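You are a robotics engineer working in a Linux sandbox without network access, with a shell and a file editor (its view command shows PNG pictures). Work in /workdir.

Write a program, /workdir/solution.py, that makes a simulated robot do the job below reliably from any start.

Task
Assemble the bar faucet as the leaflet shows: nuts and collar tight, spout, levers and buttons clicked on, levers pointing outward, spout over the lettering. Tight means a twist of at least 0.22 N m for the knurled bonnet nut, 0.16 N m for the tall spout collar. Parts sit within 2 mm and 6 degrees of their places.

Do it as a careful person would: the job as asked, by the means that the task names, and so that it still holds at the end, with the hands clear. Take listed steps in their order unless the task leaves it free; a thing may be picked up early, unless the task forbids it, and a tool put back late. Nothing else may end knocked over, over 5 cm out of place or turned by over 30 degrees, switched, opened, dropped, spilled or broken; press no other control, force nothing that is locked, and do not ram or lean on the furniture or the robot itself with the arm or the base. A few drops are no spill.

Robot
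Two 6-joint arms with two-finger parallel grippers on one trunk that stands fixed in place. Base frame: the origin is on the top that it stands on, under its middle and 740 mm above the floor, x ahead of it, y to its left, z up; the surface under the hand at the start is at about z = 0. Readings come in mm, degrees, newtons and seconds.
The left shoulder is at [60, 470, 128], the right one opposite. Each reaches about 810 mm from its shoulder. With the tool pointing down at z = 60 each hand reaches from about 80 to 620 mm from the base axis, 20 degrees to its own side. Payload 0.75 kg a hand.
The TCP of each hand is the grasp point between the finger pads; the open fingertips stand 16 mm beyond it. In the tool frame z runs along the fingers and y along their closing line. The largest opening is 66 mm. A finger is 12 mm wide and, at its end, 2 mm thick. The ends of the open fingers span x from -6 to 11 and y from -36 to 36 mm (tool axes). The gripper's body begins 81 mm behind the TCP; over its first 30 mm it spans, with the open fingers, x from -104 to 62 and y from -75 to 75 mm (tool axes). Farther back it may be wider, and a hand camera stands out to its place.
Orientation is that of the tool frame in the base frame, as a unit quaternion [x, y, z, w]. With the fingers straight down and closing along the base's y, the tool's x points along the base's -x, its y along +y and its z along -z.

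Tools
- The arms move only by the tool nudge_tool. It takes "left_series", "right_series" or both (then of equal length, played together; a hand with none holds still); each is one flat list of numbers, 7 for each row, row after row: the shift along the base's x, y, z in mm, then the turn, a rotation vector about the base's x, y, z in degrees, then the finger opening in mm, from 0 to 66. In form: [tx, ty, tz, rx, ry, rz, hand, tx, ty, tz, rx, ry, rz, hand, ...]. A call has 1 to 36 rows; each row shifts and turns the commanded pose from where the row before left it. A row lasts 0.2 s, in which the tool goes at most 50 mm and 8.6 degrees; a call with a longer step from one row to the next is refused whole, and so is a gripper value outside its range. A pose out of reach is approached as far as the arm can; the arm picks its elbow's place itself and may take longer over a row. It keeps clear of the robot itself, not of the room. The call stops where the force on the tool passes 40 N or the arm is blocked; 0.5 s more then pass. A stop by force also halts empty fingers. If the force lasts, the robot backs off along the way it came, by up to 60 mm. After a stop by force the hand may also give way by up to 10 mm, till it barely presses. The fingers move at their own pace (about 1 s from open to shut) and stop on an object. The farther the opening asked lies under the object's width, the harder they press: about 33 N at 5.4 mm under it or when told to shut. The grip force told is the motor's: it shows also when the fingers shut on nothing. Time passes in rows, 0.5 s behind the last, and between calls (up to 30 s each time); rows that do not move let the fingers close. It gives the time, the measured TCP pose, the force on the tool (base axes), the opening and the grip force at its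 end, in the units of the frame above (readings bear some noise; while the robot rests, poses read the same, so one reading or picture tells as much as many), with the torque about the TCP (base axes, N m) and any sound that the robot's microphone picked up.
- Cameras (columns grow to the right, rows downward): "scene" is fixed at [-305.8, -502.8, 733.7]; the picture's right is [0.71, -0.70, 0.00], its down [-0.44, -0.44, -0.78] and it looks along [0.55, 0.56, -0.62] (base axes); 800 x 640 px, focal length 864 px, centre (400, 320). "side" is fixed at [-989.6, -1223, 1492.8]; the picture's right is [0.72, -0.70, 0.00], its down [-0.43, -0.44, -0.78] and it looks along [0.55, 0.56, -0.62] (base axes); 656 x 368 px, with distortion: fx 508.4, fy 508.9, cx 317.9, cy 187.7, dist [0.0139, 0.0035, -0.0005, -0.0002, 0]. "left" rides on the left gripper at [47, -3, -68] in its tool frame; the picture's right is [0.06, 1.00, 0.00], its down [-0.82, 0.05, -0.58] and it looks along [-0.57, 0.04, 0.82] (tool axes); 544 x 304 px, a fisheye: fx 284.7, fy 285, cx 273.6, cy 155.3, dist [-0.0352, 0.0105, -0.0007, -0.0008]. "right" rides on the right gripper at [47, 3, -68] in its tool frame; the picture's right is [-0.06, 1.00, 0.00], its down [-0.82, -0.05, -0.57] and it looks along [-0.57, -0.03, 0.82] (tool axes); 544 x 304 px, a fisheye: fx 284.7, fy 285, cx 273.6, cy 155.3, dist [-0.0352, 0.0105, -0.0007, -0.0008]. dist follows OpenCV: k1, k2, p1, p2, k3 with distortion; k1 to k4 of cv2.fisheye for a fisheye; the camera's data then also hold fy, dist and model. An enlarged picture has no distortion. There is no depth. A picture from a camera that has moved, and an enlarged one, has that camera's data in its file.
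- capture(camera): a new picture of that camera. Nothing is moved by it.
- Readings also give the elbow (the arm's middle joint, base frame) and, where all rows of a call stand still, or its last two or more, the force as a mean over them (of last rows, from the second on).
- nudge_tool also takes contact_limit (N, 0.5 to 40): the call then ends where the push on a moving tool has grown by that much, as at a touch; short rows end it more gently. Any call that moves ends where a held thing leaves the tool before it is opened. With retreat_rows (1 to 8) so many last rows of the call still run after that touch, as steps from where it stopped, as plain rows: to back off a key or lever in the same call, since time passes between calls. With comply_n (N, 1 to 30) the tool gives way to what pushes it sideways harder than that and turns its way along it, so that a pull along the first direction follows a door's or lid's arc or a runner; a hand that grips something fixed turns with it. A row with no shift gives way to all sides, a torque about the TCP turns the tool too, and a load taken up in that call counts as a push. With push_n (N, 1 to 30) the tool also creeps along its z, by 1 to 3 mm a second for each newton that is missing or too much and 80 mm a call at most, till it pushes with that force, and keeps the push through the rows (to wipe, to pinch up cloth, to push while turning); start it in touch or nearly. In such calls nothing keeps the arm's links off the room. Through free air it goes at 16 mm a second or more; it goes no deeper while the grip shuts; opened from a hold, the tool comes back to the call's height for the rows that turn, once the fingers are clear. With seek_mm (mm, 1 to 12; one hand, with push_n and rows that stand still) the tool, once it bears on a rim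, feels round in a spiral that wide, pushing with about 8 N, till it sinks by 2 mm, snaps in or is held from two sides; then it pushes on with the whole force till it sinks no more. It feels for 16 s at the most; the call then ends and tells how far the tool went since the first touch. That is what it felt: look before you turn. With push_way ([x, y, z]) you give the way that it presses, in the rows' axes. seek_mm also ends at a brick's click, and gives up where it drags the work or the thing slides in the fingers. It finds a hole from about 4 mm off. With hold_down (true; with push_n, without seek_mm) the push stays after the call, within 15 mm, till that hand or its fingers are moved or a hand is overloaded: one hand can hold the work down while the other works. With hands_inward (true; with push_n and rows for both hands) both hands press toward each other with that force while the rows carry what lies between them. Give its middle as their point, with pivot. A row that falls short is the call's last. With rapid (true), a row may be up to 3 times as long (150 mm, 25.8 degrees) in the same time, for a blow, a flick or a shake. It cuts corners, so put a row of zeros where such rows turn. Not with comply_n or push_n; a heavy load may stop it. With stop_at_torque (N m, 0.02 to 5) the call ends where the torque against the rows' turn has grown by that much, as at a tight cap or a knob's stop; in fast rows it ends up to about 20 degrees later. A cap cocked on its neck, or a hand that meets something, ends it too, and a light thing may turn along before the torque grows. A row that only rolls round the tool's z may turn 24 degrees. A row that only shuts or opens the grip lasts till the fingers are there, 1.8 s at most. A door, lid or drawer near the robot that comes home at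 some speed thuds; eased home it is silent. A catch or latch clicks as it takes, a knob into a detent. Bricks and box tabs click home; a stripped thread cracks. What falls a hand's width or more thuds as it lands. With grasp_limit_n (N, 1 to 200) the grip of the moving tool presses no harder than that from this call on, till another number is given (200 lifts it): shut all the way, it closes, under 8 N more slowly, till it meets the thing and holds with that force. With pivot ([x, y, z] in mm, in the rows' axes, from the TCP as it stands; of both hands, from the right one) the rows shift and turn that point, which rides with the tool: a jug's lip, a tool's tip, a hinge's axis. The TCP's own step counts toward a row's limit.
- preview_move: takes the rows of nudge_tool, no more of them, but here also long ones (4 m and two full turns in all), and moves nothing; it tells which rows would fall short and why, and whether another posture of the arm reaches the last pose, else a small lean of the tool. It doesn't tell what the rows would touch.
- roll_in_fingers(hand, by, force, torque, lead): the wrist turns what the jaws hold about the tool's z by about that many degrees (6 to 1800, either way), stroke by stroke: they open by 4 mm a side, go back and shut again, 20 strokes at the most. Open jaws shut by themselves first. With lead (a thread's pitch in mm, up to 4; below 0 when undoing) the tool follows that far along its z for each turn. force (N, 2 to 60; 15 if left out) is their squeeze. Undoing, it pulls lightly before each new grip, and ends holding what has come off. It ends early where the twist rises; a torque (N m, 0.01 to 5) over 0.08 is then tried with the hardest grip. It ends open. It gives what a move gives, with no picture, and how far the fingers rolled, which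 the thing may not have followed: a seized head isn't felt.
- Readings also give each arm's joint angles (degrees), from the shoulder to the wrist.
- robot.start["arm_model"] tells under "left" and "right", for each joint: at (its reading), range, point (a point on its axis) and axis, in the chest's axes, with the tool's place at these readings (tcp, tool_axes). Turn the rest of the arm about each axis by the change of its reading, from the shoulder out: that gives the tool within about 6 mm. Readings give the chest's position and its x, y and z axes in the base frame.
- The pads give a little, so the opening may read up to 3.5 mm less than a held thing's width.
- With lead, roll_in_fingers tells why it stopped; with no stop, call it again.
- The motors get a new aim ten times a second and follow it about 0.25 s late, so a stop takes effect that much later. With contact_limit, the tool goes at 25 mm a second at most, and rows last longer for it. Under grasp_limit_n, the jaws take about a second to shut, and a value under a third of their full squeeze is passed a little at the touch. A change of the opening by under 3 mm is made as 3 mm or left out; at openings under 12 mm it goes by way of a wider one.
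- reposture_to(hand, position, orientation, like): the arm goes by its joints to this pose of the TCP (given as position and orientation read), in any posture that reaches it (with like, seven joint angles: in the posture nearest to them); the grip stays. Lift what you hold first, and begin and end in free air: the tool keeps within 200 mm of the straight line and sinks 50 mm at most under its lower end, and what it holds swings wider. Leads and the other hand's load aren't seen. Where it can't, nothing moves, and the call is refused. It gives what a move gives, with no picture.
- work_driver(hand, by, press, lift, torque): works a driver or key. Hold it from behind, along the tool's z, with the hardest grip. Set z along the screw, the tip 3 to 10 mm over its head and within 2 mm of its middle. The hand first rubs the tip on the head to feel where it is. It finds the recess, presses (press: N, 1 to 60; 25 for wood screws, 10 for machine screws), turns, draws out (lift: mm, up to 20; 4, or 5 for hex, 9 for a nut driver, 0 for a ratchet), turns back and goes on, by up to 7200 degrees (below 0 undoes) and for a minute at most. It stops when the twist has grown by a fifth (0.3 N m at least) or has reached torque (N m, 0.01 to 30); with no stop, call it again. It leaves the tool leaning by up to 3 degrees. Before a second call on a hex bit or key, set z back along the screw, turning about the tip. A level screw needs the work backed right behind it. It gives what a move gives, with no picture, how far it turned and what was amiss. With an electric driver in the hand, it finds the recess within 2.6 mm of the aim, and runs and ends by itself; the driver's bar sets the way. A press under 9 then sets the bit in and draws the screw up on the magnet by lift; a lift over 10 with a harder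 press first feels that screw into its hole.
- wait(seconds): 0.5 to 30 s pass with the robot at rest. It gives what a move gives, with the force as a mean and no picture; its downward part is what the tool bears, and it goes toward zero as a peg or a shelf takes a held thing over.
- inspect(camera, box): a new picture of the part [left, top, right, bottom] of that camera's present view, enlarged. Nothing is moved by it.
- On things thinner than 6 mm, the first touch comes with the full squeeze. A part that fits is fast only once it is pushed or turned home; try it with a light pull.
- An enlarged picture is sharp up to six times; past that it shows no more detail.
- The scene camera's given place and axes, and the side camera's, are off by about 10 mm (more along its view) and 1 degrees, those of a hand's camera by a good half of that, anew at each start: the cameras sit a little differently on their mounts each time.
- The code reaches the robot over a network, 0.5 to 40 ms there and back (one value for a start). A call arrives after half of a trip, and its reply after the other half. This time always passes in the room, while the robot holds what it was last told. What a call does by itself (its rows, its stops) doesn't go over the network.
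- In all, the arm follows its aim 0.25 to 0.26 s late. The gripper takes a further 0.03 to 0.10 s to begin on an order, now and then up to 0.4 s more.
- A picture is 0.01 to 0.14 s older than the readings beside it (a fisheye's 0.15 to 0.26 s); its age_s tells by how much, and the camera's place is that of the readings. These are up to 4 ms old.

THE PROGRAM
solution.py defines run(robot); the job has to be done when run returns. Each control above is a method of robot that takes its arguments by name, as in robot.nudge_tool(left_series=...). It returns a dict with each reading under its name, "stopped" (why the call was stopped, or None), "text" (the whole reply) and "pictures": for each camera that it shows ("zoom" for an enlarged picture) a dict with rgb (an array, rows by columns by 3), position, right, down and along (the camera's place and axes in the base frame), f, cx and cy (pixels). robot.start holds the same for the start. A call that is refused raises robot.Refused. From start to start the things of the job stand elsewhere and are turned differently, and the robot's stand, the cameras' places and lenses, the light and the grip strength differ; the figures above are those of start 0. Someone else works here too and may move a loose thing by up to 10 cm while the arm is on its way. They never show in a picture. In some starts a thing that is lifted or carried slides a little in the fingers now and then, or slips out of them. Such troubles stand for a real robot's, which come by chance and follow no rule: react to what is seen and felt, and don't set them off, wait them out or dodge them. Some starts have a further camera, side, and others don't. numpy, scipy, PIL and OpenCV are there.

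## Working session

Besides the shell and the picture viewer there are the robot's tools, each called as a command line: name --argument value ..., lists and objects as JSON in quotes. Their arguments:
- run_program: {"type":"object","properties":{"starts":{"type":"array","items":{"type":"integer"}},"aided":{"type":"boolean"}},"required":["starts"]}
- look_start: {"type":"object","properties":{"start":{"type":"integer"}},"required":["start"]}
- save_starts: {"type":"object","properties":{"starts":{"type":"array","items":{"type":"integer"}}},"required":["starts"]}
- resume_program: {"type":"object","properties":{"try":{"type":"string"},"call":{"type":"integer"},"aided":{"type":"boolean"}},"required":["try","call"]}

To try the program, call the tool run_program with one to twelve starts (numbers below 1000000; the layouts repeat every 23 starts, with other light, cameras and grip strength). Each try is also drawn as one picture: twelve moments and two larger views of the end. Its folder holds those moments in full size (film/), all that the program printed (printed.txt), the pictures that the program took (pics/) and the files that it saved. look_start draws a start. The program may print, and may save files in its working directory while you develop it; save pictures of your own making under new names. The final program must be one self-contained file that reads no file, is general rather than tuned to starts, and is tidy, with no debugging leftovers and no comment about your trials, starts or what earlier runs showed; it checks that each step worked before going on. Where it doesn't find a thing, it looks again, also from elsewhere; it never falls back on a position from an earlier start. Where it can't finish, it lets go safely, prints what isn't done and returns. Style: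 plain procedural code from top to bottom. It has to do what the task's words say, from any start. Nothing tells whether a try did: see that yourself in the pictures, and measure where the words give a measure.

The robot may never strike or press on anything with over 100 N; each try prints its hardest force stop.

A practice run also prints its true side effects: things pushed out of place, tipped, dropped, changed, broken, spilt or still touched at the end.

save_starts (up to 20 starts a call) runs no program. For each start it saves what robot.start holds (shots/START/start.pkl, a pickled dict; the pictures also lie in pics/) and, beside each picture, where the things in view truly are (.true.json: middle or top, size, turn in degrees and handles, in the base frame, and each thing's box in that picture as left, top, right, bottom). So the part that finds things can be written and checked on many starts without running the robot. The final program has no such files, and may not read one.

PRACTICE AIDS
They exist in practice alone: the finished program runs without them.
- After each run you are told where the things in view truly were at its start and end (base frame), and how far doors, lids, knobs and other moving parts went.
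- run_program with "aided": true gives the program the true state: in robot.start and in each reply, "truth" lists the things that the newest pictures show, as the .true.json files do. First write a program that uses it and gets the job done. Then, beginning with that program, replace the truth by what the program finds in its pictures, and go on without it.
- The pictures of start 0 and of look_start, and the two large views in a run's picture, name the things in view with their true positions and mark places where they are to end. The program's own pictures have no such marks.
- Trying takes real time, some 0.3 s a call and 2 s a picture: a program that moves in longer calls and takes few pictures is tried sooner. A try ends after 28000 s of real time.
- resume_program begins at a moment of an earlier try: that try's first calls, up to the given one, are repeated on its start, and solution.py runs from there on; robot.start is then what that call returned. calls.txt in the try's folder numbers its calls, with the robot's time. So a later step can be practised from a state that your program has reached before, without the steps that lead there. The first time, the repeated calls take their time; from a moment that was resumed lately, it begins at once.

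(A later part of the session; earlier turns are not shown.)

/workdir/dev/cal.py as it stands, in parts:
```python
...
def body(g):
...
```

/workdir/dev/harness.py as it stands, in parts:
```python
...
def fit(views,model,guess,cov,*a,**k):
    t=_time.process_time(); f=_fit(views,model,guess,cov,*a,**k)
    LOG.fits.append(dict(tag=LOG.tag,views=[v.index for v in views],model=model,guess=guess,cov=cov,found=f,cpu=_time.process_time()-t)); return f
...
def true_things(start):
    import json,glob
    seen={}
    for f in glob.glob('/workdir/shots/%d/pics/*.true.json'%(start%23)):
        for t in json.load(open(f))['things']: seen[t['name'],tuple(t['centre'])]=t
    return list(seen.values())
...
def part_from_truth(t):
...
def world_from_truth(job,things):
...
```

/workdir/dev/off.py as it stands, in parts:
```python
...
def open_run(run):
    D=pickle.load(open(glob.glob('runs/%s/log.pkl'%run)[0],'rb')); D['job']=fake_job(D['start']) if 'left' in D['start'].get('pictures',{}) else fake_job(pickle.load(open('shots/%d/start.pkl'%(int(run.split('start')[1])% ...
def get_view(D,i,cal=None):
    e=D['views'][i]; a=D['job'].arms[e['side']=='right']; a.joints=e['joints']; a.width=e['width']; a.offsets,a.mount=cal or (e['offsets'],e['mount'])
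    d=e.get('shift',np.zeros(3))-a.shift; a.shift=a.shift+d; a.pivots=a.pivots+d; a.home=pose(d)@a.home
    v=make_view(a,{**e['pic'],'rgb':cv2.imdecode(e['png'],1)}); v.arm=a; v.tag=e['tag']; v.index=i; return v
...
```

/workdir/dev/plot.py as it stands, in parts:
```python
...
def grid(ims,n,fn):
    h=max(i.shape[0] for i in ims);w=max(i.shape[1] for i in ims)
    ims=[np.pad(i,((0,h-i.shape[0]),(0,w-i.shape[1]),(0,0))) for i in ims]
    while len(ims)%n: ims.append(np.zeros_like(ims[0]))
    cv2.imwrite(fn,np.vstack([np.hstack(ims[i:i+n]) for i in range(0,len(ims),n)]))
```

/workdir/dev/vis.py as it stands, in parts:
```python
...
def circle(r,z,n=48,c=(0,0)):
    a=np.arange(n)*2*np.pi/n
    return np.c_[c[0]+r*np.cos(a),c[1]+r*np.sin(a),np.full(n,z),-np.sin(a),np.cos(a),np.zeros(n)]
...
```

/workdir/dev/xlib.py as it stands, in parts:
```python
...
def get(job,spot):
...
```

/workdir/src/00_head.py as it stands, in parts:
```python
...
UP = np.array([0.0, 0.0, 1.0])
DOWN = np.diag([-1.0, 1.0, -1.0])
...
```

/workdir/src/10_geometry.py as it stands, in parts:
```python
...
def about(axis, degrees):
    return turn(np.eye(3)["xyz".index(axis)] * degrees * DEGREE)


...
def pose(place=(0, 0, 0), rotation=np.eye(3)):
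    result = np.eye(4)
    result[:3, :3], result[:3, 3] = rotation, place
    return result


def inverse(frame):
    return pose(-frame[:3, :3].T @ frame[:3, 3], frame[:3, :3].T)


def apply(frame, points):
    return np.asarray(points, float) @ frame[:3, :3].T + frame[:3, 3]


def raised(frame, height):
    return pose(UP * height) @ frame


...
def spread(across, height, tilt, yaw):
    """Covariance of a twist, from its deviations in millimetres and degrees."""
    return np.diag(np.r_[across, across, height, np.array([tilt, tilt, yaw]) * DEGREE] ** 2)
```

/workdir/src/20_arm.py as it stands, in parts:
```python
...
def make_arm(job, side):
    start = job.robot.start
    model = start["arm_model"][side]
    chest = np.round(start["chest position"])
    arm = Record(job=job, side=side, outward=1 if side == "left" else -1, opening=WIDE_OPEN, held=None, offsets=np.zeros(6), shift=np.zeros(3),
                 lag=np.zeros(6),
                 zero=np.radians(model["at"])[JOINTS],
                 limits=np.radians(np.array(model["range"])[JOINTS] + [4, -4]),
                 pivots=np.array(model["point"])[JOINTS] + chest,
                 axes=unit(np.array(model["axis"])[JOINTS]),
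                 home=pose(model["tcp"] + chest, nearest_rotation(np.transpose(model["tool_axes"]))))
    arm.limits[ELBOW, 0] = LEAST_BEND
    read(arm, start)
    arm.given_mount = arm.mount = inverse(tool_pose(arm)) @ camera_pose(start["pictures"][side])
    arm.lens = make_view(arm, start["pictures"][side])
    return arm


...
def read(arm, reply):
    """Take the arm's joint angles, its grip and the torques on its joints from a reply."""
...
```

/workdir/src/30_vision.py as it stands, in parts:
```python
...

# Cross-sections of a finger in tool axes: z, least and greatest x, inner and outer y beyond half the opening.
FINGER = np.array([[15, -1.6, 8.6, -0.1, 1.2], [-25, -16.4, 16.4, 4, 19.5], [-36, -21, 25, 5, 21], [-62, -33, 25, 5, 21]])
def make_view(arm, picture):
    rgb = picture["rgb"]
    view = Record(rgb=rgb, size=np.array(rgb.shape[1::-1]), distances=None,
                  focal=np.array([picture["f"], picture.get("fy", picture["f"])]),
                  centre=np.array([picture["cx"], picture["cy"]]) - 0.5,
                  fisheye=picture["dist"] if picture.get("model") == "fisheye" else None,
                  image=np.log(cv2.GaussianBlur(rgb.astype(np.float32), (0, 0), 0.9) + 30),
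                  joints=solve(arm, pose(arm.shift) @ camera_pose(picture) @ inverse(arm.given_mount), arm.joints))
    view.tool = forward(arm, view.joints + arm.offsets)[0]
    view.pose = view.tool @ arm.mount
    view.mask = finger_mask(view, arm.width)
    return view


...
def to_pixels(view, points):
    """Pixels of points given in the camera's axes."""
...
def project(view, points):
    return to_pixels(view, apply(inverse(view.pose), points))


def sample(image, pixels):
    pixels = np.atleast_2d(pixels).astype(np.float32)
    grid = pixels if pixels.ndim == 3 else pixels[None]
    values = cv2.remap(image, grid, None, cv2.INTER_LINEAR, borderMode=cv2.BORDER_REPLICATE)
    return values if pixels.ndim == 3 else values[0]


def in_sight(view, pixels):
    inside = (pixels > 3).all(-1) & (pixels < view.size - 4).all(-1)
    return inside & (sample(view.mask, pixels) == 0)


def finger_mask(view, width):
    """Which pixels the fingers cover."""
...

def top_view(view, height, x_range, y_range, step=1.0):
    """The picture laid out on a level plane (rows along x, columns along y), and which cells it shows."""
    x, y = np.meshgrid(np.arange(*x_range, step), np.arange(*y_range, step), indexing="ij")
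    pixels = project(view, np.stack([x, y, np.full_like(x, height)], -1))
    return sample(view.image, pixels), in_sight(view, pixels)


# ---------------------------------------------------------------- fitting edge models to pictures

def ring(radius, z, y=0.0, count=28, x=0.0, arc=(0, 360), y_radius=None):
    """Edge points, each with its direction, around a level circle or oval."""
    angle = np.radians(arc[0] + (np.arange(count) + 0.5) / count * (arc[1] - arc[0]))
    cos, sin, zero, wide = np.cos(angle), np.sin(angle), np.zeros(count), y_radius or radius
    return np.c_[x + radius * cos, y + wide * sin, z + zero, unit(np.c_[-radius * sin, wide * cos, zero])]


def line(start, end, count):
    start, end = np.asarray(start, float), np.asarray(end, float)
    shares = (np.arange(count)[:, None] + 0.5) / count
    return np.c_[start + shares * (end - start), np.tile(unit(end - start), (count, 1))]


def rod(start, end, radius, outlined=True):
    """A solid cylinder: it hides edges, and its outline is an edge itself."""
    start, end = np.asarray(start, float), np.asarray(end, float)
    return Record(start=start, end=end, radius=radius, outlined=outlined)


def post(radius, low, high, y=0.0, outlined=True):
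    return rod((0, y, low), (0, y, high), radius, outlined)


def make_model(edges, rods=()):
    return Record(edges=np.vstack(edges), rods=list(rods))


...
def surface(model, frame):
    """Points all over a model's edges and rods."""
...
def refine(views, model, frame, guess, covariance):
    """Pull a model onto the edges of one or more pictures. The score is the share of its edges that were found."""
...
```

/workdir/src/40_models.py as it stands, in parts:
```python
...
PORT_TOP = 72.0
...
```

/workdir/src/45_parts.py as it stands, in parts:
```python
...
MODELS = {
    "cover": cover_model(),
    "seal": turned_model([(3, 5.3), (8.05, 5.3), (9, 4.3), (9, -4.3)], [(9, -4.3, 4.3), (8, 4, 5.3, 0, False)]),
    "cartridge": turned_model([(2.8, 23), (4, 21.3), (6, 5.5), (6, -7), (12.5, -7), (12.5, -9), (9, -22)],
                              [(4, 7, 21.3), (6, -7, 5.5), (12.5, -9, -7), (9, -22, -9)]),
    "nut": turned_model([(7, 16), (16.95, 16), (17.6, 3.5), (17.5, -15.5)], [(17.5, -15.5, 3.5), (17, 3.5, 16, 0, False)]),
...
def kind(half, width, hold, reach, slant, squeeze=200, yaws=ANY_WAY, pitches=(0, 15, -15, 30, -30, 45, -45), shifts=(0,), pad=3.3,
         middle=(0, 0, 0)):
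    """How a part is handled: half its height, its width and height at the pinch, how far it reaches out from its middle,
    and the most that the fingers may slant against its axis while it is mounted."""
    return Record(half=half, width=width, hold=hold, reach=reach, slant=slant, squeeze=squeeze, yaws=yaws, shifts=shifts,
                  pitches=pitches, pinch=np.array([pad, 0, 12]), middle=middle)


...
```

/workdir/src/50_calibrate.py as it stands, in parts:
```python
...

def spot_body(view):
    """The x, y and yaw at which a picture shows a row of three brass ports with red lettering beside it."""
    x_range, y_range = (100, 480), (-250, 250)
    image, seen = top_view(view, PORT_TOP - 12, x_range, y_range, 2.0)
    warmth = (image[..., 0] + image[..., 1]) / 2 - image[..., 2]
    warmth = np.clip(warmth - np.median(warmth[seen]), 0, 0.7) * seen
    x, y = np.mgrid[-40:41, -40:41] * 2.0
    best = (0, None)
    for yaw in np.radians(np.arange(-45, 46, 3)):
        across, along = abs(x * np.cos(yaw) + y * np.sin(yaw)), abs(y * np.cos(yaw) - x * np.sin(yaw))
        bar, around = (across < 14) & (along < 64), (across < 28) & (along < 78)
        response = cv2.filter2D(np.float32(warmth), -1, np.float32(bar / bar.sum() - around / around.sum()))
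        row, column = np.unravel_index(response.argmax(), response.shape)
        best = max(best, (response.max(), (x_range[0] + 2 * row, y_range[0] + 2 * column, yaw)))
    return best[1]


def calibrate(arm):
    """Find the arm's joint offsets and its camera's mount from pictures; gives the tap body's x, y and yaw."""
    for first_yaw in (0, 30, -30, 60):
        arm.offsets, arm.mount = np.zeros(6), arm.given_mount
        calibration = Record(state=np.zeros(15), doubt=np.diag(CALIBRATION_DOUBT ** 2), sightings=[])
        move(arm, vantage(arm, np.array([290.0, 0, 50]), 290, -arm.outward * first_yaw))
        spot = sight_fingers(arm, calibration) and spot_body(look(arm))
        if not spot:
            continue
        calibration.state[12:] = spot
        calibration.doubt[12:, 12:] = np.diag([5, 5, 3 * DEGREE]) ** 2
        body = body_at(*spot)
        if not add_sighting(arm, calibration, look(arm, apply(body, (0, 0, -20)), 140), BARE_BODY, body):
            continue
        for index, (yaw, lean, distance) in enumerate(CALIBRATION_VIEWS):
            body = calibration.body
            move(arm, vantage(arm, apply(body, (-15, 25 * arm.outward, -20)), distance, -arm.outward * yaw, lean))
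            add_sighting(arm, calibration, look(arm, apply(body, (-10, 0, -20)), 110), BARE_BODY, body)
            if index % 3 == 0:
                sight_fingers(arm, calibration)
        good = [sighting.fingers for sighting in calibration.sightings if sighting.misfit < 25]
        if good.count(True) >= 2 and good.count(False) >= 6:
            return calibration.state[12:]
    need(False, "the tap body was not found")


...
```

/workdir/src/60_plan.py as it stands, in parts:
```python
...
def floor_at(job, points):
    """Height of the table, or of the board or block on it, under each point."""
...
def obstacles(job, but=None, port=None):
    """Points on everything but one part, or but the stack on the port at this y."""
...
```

```bash
cd /workdir && cat > src/65_survey.py <<'E'

# ---------------------------------------------------------------- surveying the table

BOARD_TOP = 10.0
BOARD_HALF = np.array([125.0, 110.0])
LEAFLET_HALF = np.array([20.0, 210.0])
LEAFLET_LEAN = 0.47


def sweep_poses(arm):
    """Tool poses along an arc around the arm's base from which its camera sees all that the arm can reach."""
    return [pose((*(arm.pivots[0] + 360 * about("z", bearing)[:, 0])[:2], 255), about("z", bearing - 90 * arm.outward) @ DOWN)
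            for bearing in np.linspace(10, -80, 8) * arm.outward]


def mosaic(views, height):
    """The pictures laid out on one level plane, as colours relative to the table's."""
    total, weights = 0, 1e-3
    for view in views:
        image, seen = top_view(view, height)
        weight = (seen * np.exp(-((CELLS - view.pose[:2, 3]) ** 2).sum(2) / 170 ** 2))[..., None]
        total, weights = total + weight * (image - view.table), weights + weight
    return total / weights


def rectangle(half, step=6.0):
    corners = np.c_[half * [[1, 1], [-1, 1], [-1, -1], [1, -1], [1, 1]], np.zeros(5)]
    return np.vstack([line(first, second, int(np.linalg.norm(second - first) / step)) for first, second in zip(corners, corners[1:])])


def map_furnishings(job, views):
    """Find the leaflet and the two boards, and note all that stands fixed on the table."""
    image = mosaic(views, 0)
    foot = best_rectangle(np.clip(image[..., 2] - image[..., 0], 0, 0.3) * (image[..., 2] > 0.2), LEAFLET_HALF, 14, range(-30, 31))
    face = [(LEAFLET_LEAN * z - LEAFLET_HALF[0], y, z) for y in range(-214, 215, 8) for z in range(0, 275, 8)]
    bases = [rod(arm.pivots[0] * [1, 1, 0], arm.pivots[0] * [1, 1, 0] + UP * height, radius)
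             for arm in job.arms for radius, height in ((112, 20), (75, 90))]
    job.fixtures = [apply(foot, face), surface(make_model([ring(55, 60)], [post(55, 0, 120), *bases]), pose())]
    lightness = np.clip(mosaic(views, BOARD_TOP)[..., 1], 0, 0.35) * (apply(inverse(foot), np.insert(CELLS, 2, 0, 2))[..., 0] < -20)
    job.slabs = []
    for side in (1, -1):
        guess = raised(best_rectangle(lightness * (side * (CELLS[..., 1] - job.body[1, 3]) > 100), BOARD_HALF, 12, range(-90, 90, 2)), BOARD_TOP)
        board = refine(views, make_model([rectangle(BOARD_HALF)]), guess, guess, spread(2, 0.01, 0.01, 1))
        job.slabs.append(Record(pose=board.pose, half=BOARD_HALF, score=board.score))


def busy_places(job, view):
    """Places where a picture shows edges in all directions that nothing known accounts for."""
    known = np.vstack([obstacles(job).data] + [apply(slab.pose, rectangle(slab.half, 4)[:, :3]) for slab in job.slabs])
    known = apply(inverse(view.pose), known)
    known = known[known[:, 2] > 30]
    mask = view.mask.copy()
    for pixel, distance in zip(to_pixels(view, known), np.linalg.norm(known, axis=1)):
        cv2.circle(mask, (int(pixel[0]), int(pixel[1])), int(6 * view.focal[0] / distance), 255, -1)
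    image, seen = top_view(Record(**{**vars(view), "mask": mask}), 18)
    seen = cv2.erode(np.uint8(seen & (np.linalg.norm(CELLS - view.pose[:2, 3], axis=2) < 0.8 * view.pose[2, 3])), np.ones((3, 3)))
    across, down = (cv2.Sobel(image, -1, order, 1 - order) * seen[..., None] for order in (1, 0))
    strength = np.sqrt((across ** 2 + down ** 2).sum(2))
    weight = np.clip(strength - 0.35, 0, 0.8) / (strength ** 2 + 1e-6)
    first, second, mixed = (cv2.GaussianBlur((a * b).sum(2) * weight, (0, 0), 4) for a, b in ((across, across), (down, down), (across, down)))
    busy = (first + second) / 2 - np.hypot((first - second) / 2, mixed)
    peaks = (busy == cv2.dilate(busy, np.ones((15, 15)))) & (busy > 0.015)
    return [np.r_[place, 18] for place in CELLS[peaks][np.argsort(-busy[peaks])]],np.sort(busy[peaks])[::-1]
E
python - <<'E'
s=open('/workdir/src/30_vision.py').read()
old=s[s.index('def top_view'):s.index('# ---------------------------------------------------------------- fitting edge')]
new='''def top_view(view, height):
    """The picture laid out on the cells of a level plane, and which of them it shows."""
    pixels = project(view, np.insert(CELLS, 2, height, 2))
    return sample(view.image, pixels), in_sight(view, pixels)


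def best_rectangle(feature, half, margin, yaws):
    """The level pose of the rectangle whose cells stand out most against a margin around them."""
    steps = np.arange(-(np.hypot(*half) + margin) // CELL, (np.hypot(*half) + margin) // CELL + 2) * CELL
    offsets = np.stack(np.meshgrid(steps, steps, indexing="ij"), -1)
    best = (-np.inf, None)
    for yaw in yaws:
        beyond = (abs(offsets @ about("z", yaw)[:2, :2]) - half).max(2)
        inside, around = (beyond < 0) & (beyond > -2 * margin), (beyond >= 0) & (beyond < margin)
        response = cv2.filter2D(np.float32(feature), -1, np.float32(inside / inside.sum() - around / around.sum()))
        if response.max() > best[0]:
            best = response.max(), pose((*CELLS.reshape(-1, 2)[response.argmax()], 0), about("z", yaw))
    return best[1]


'''
s=s.replace(old,new)
s=s.replace('''# Cross-sections of a finger''','''CELL = 2.0
CELLS = np.stack(np.mgrid[-40:660:CELL, -620:620:CELL], -1)
# Cross-sections of a finger''')
s=s.replace('''    view.mask = finger_mask(view, arm.width)
''','''    view.mask, view.table = finger_mask(view, arm.width), arm.table
''')
open('/workdir/src/30_vision.py','w').write(s)
s=open('/workdir/src/20_arm.py').read()
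s=s.replace("lag=np.zeros(6),","lag=np.zeros(6), table=np.zeros(3),")
open('/workdir/src/20_arm.py','w').write(s)
s=open('/workdir/src/50_calibrate.py').read()
old=s[s.index('def spot_body'):s.index('def calibrate(arm)')]
new='''def spot_body(view):
    """The x, y and yaw at which a picture shows a row of three brass ports."""
    image, seen = top_view(view, PORT_TOP - 12)
    seen &= np.linalg.norm(CELLS - view.pose[:2, 3], axis=2) < 1.2 * view.pose[2, 3]
    warmth = (image[..., 0] + image[..., 1]) / 2 - image[..., 2]
    frame = best_rectangle(np.clip(warmth - np.median(warmth[seen]), 0, 0.7) * seen, (14, 64), 14, range(-45, 46, 3))
    return (*frame[:2, 3], np.arctan2(frame[1, 0], frame[0, 0]))


'''
s=s.replace(old,new)
open('/workdir/src/50_calibrate.py','w').write(s)
E
cat > dev/f3.py <<'E'
exec(open('dev/off.py').read())
exec(open('dev/xlib.py').read())
def load(s,run='028'):
    D=open_run('%s_start%d'%(run,s)); job=D['job']; V=[get_view(D,i) for i,e in enumerate(D['views']) if e['tag']=='sweep']
    job.body=pickle.load(open('runs/%s_start%d/state_cal.pkl'%(run,s),'rb'))[0].body; job.loose=[]; job.mounted=[]
    for a in job.arms:
        px=[]
        for v in V:
            if v.arm is a:
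                im,seen=top_view(v,0); px.append(im[seen&(np.linalg.norm(CELLS-v.pose[:2,3],axis=2)<220)])
        px=np.vstack(px); a.table=np.median(px[px[:,1]<np.percentile(px[:,1],60)],0)
    for v in V: v.table=v.arm.table
    return D,job,V
if __name__=='__main__':
  ims=[]
  for s in range(6):
    D,job,V=load(s); t=time.process_time(); map_furnishings(job,V); print(s,[a.table for a in job.arms],[(b.pose[:2,3],round(np.degrees(np.arctan2(b.pose[1,0],b.pose[0,0])),1),round(b.score,2)) for b in job.slabs],job.fixtures[0][[0,-35]],time.process_time()-t)
    M=np.clip(np.exp(mosaic(V,10)+job.arms[0].table)-30,0,255).astype(np.uint8)[...,::-1].copy()
    P=lambda p:(int((p[1]+620)/2),int((p[0]+40)/2))
    for p in obstacles(job).data:
        if p[2]<3: cv2.circle(M,P(p),0,(255,0,0))
    T=[part_from_truth(t) for t in true_things(s)]; T=[t for t in T if t]; best={}; false=[]
    for v in V:
        for p,b in zip(*busy_places(job,v)):
            cv2.circle(M,P(p),int(2+b*40),(0,255,0))
            d=[np.linalg.norm(surface(MODELS[t.kind],t.pose)[:,:2]-p[:2],axis=1).min() for t in T]
            if min(d)<15: best.setdefault(int(np.argmin(d)),[]).append(b)
            else: false.append(b)
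    print([(T[i].kind[:4],len(best.get(i,[])),'%.2f'%max(best.get(i,[0]))) for i in range(len(T))],'false',len(false),np.sort(false)[::-1][:30:3])
    ims.append(M[::-1,::-1].copy())
  grid(ims,2,'m0.png')
E
python dev/f3.py
```

```text
Traceback (most recent call last):
  File "/workdir/dev/f3.py", line 17, in <module>
    D,job,V=load(s); t=time.process_time(); map_furnishings(job,V); print(s,[a.table for a in job.arms],[(b.pose[:2,3],round(np.degrees(np.arctan2(b.pose[1,0],b.pose[0,0])),1),round(b.score,2)) for b in job.slabs],job.fixtures[0][[0,-35]],time.process_time()-t)
            ~~~~^^^
  File "/workdir/dev/f3.py", line 4, in load
    D=open_run('%s_start%d'%(run,s)); job=D['job']; V=[get_view(D,i) for i,e in enumerate(D['views']) if e['tag']=='sweep']
  File "<string>", line 17, in open_run
  File "<string>", line 7, in fake_job
  File "<string>", line 110, in make_arm
  File "<string>", line 51, in make_view
NameError: name 'LOG' is not defined
```

View /workdir/m0.png

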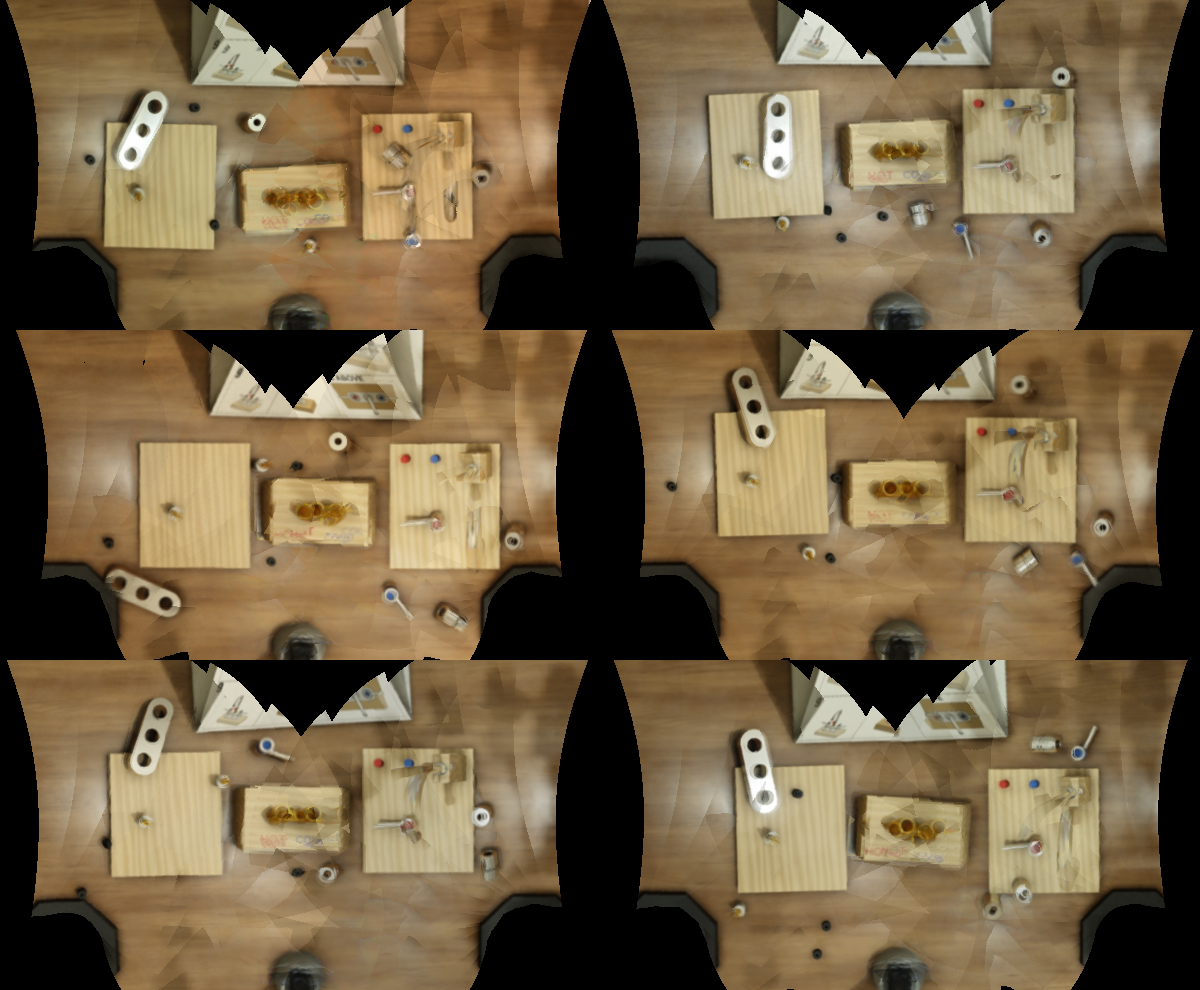

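```bash
cd /workdir && sed -i "s|^exec(open('dev/xlib.py').read())|exec(open('dev/xlib.py').read().split('def st(')[0])|" dev/f3.py && python dev/f3.py
```

```text
0 [array([5.07, 4.92, 4.61], dtype=float32), array([5.09, 4.83, 4.45], dtype=float32)] [(array([267.31, 278.48]), np.float64(-1.4), np.float64(0.55)), (array([ 285.67, -235.43]), np.float64(0.5), np.float64(0.5))] [[ 470. -212.    0.]
 [ 470.  212.    0.]] 3.2634430189999994Traceback (most recent call last):
  File "/workdir/dev/f3.py", line 22, in <module>
    T=[part_from_truth(t) for t in true_things(s)]; T=[t for t in T if t]; best={}; false=[]
                                   ^^^^^^^^^^^
NameError: name 'true_things' is not defined
```

```bash
cd /workdir && sed -i "s|^exec(open('dev/xlib.py').read().split('def st(')\[0\])|_h=open('dev/harness.py').read()+open('dev/xlib.py').read(); exec(_h[_h.index('NAMES='):_h.index('def st(')])|" dev/f3.py && python dev/f3.py
```

```text
0 [array([5.07, 4.92, 4.61], dtype=float32), array([5.09, 4.83, 4.45], dtype=float32)] [(array([267.31, 278.48]), np.float64(-1.4), np.float64(0.55)), (array([ 285.67, -235.43]), np.float64(0.5), np.float64(0.5))] [[ 470. -212.    0.]
 [ 470.  212.    0.]] 3.258662189
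[('cove', 12, '0.26'), ('seal', 3, '0.04'), ('seal', 2, '0.28'), ('seal', 3, '0.29'), ('cart', 3, '0.33'), ('cart', 5, '0.34'), ('nut', 2, '0.29'), ('nut', 2, '0.23'), ('coll', 5, '0.29'), ('leve', 6, '0.29'), ('leve', 6, '0.24'), ('butt', 3, '0.24'), ('butt', 3, '0.25'), ('spou', 9, '0.21')] false 69 [0.22 0.16 0.13 0.12 0.09 0.08 0.06 0.06 0.04 0.04]
1 [array([5.1 , 4.97, 4.73], dtype=float32), array([4.99, 4.86, 4.6 ], dtype=float32)] [(array([329.71, 266.58]), np.float64(2.6), np.float64(0.62)), (array([ 336.95, -238.3 ]), np.float64(0.3), np.float64(0.59))] [[ 512. -184.    0.]
 [ 512.  240.    0.]] 3.257393369
[('cove', 15, '0.24'), ('seal', 4, '0.29'), ('seal', 5, '0.30'), ('seal', 4, '0.14'), ('cart', 4, '0.32'), ('cart', 2, '0.20'), ('nut', 5, '0.34'), ('nut', 4, '0.28'), ('coll', 9, '0.33'), ('leve', 7, '0.29'), ('leve', 8, '0.30'), ('butt', 2, '0.25'), ('butt', 3, '0.27'), ('spou', 12, '0.25')] false 63 [0.33 0.21 0.14 0.11 0.08 0.07 0.05 0.05 0.04 0.04]
2 [array([5.14, 4.92, 4.59], dtype=float32), array([5.17, 4.96, 4.61], dtype=float32)] [(array([287.97, 209.5 ]), np.float64(-0.1), np.float64(0.62)), (array([ 286.52, -290.5 ]), np.float64(-0.1), np.float64(0.62))] [[ 462.27 -245.62    0.  ]
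 [ 469.67  178.32    0.  ]] 3.235674449000001
[('cove', 13, '0.28'), ('seal', 4, '0.29'), ('seal', 4, '0.30'), ('seal', 3, '0.31'), ('cart', 4, '0.32'), ('cart', 3, '0.31'), ('nut', 3, '0.29'), ('nut', 4, '0.28'), ('coll', 5, '0.33'), ('leve', 7, '0.27'), ('leve', 5, '0.30'), ('butt', 3, '0.24'), ('butt', 4, '0.23'), ('spou', 9, '0.21')] false 52 [0.23 0.17 0.12 0.09 0.07 0.06 0.05 0.04 0.04 0.03]
3 [array([5.13, 4.91, 4.56], dtype=float32), array([4.99, 4.79, 4.43], dtype=float32)] [(array([352.79, 256.04]), np.float64(1.6), np.float64(0.56)), (array([ 339.08, -242.7 ]), np.float64(-0.4), np.float64(0.56))] [[ 504. -192.    0.]
 [ 504.  232.    0.]] 3.354252369000001
[('cove', 11, '0.28'), ('seal', 2, '0.29'), ('seal', 3, '0.28'), ('seal', 4, '0.29'), ('cart', 4, '0.34'), ('cart', 3, '0.33'), ('nut', 3, '0.29'), ('nut', 4, '0.29'), ('coll', 4, '0.29'), ('leve', 7, '0.29'), ('leve', 4, '0.30'), ('butt', 2, '0.26'), ('butt', 3, '0.26'), ('spou', 7, '0.27')] false 59 [0.35 0.19 0.14 0.11 0.09 0.06 0.06 0.05 0.04 0.04]
4 [array([5.16, 4.99, 4.7 ], dtype=float32), array([5.  , 4.84, 4.56], dtype=float32)] [(array([332.72, 267.62]), np.float64(1.0), np.float64(0.41)), (array([ 337.36, -237.91]), np.float64(0.3), np.float64(0.46))] [[ 521.23 -224.75    0.  ]
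 [ 499.04  198.67    0.  ]] 3.3167530089999993
[('cove', 12, '0.29'), ('seal', 3, '0.04'), ('seal', 6, '0.29'), ('seal', 3, '0.22'), ('cart', 4, '0.33'), ('cart', 4, '0.25'), ('nut', 4, '0.24'), ('nut', 5, '0.29'), ('coll', 7, '0.30'), ('leve', 8, '0.28'), ('leve', 3, '0.33'), ('butt', 2, '0.26'), ('butt', 3, '0.25'), ('spou', 10, '0.25')] false 60 [0.32 0.15 0.12 0.1  0.09 0.08 0.06 0.06 0.05 0.04]
5 [array([5.08, 4.92, 4.64], dtype=float32), array([4.97, 4.82, 4.51], dtype=float32)] [(array([300.27, 216.51]), np.float64(1.5), np.float64(0.55)), (array([ 297.36, -288.64]), np.float64(0.4), np.float64(0.56))] [[ 487.48 -216.57    0.  ]
 [ 472.68  207.17    0.  ]] 3.1695791789999994
[('cove', 13, '0.27'), ('seal', 3, '0.29'), ('seal', 3, '0.28'), ('seal', 5, '0.30'), ('cart', 4, '0.32'), ('cart', 4, '0.33'), ('nut', 5, '0.12'), ('nut', 4, '0.24'), ('coll', 5, '0.32'), ('leve', 6, '0.30'), ('leve', 4, '0.33'), ('butt', 3, '0.24'), ('butt', 4, '0.24'), ('spou', 5, '0.23')] false 66 [0.21 0.19 0.17 0.14 0.12 0.09 0.06 0.05 0.05 0.04]
```

View /workdir/m0.png

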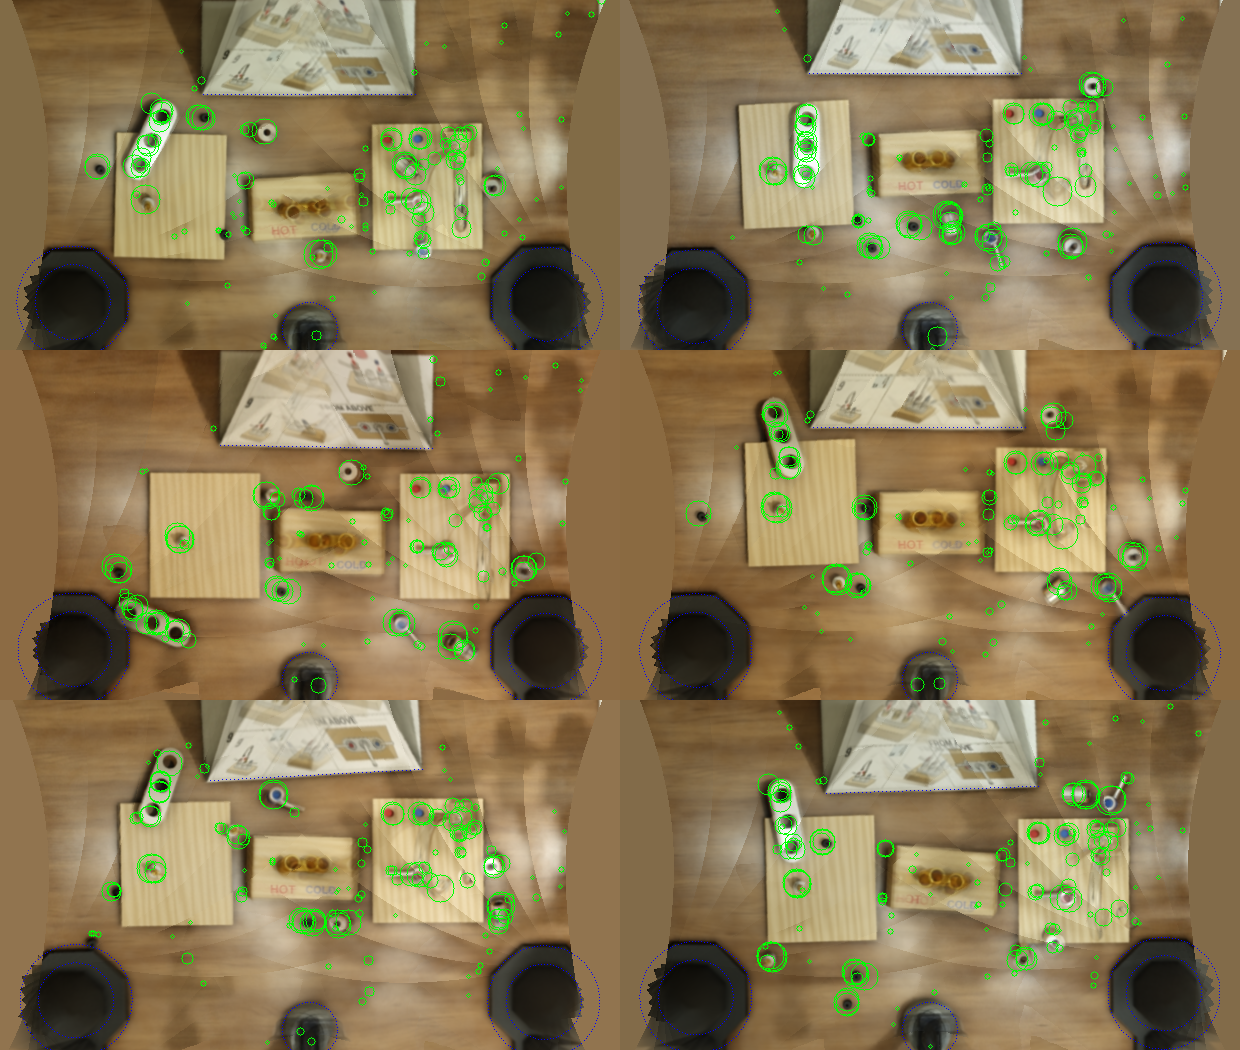

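```bash
cd /workdir && cat > dev/f4.py <<'E'
__name__='x'; exec(open('dev/f3.py').read())
S={}
for s in range(6):
    D,job,V=load(s); world_from_truth(job,true_things(s))
    for i,e in enumerate(D['views']):
        if not e['tag'].startswith('zoom'): continue
        v=get_view(D,i); p=job.loose[int(e['tag'].split()[1])]
        if p.truth['tilt']>10: continue
        f=fit([v],MODELS[p.kind],p.pose,spread(6,1,1,4))
        if not f or f.score<.3: print(s,p.kind,f and f.score); continue
        pts={'seal':ring(6,5.3),'button':ring(5,5.5),'lever':ring(4,9),'cartridge':np.r_[line((0,0,0),(0,0,20),20)],'nut':ring(12,16),'cover':ring(20,8)}.get(p.kind)
        if pts is None: continue
        c=sample(v.image,project(v,apply(f.pose,pts[:,:3])))-v.arm.table
        S.setdefault((p.kind,p.colour),[]).append(np.percentile(np.c_[c[:,0]-c[:,1],c[:,2]-c[:,1],c[:,1]],50,axis=0))
    for v in V[2::8]:
        im,seen=top_view(v,10); on=floor_at(job,np.insert(CELLS,2,0,2).reshape(-1,3)).reshape(seen.shape)
        for h in(0,10):
            c=im[seen&(on==h)&(np.linalg.norm(CELLS-v.pose[:2,3],axis=2)<200)]-v.table
            S.setdefault(('floor',h),[]).extend(np.percentile(np.c_[c[:,0]-c[:,1],c[:,2]-c[:,1],c[:,1]],[5,50,95],axis=0))
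for k,v in S.items(): print(k,len(v),'min',np.min(v,0),'med',np.median(v,0),'max',np.max(v,0))
E
python dev/f4.py
```

```text
Traceback (most recent call last):
  File "/workdir/dev/f4.py", line 19, in <module>
    S.setdefault(('floor',h),[]).extend(np.percentile(np.c_[c[:,0]-c[:,1],c[:,2]-c[:,1],c[:,1]],[5,50,95],axis=0))
                                        ~~~~~~~~~~~~~^^^^^^^^^^^^^^^^^^^^^^^^^^^^^^^^^^^^^^^^^^^^^^^^^^^^^^^^^^^^
IndexError: index -1 is out of bounds for axis 0 with size 0
```

```bash
cd /workdir && sed -i "s|            S.setdefault(('floor',h)|            if len(c)>500: S.setdefault(('floor',h)|" dev/f4.py && python dev/f4.py
```

```text
('seal', None) 15 min [-0.19  0.16 -0.82] med [-0.18  0.2  -0.68] max [-0.14  0.23 -0.4 ]
('cover', None) 6 min [-0.18  0.09  0.12] med [-0.15  0.19  0.4 ] max [-0.11  0.26  0.68]
('cartridge', None) 12 min [ 0.17 -0.74 -0.57] med [ 0.19 -0.59 -0.3 ] max [ 0.26 -0.48 -0.14]
('nut', None) 10 min [-0.18  0.16  0.15] med [-0.16  0.19  0.33] max [-0.14  0.25  0.53]
('button', 'red') 6 min [ 0.62  0.11 -0.63] med [ 0.66  0.15 -0.55] max [ 0.7   0.17 -0.48]
('button', 'blue') 6 min [-0.56  0.64 -0.29] med [-0.54  0.67 -0.1 ] max [-0.47  0.71  0.08]
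('lever', 'red') 6 min [ 0.06  0.2  -0.32] med [ 0.31  0.22 -0.13] max [0.38 0.24 0.24]
('lever', 'blue') 6 min [-0.56  0.63 -0.31] med [-0.48  0.66 -0.1 ] max [-0.45  0.73 -0.03]
('floor', 0) 36 min [-0.18 -0.09 -0.6 ] med [-0.02  0.02  0.04] max [0.07 0.26 0.59]
('floor', 10) 18 min [-0.17 -0.07 -0.15] med [-0.09  0.07  0.41] max [-0.    0.28  0.73]
```

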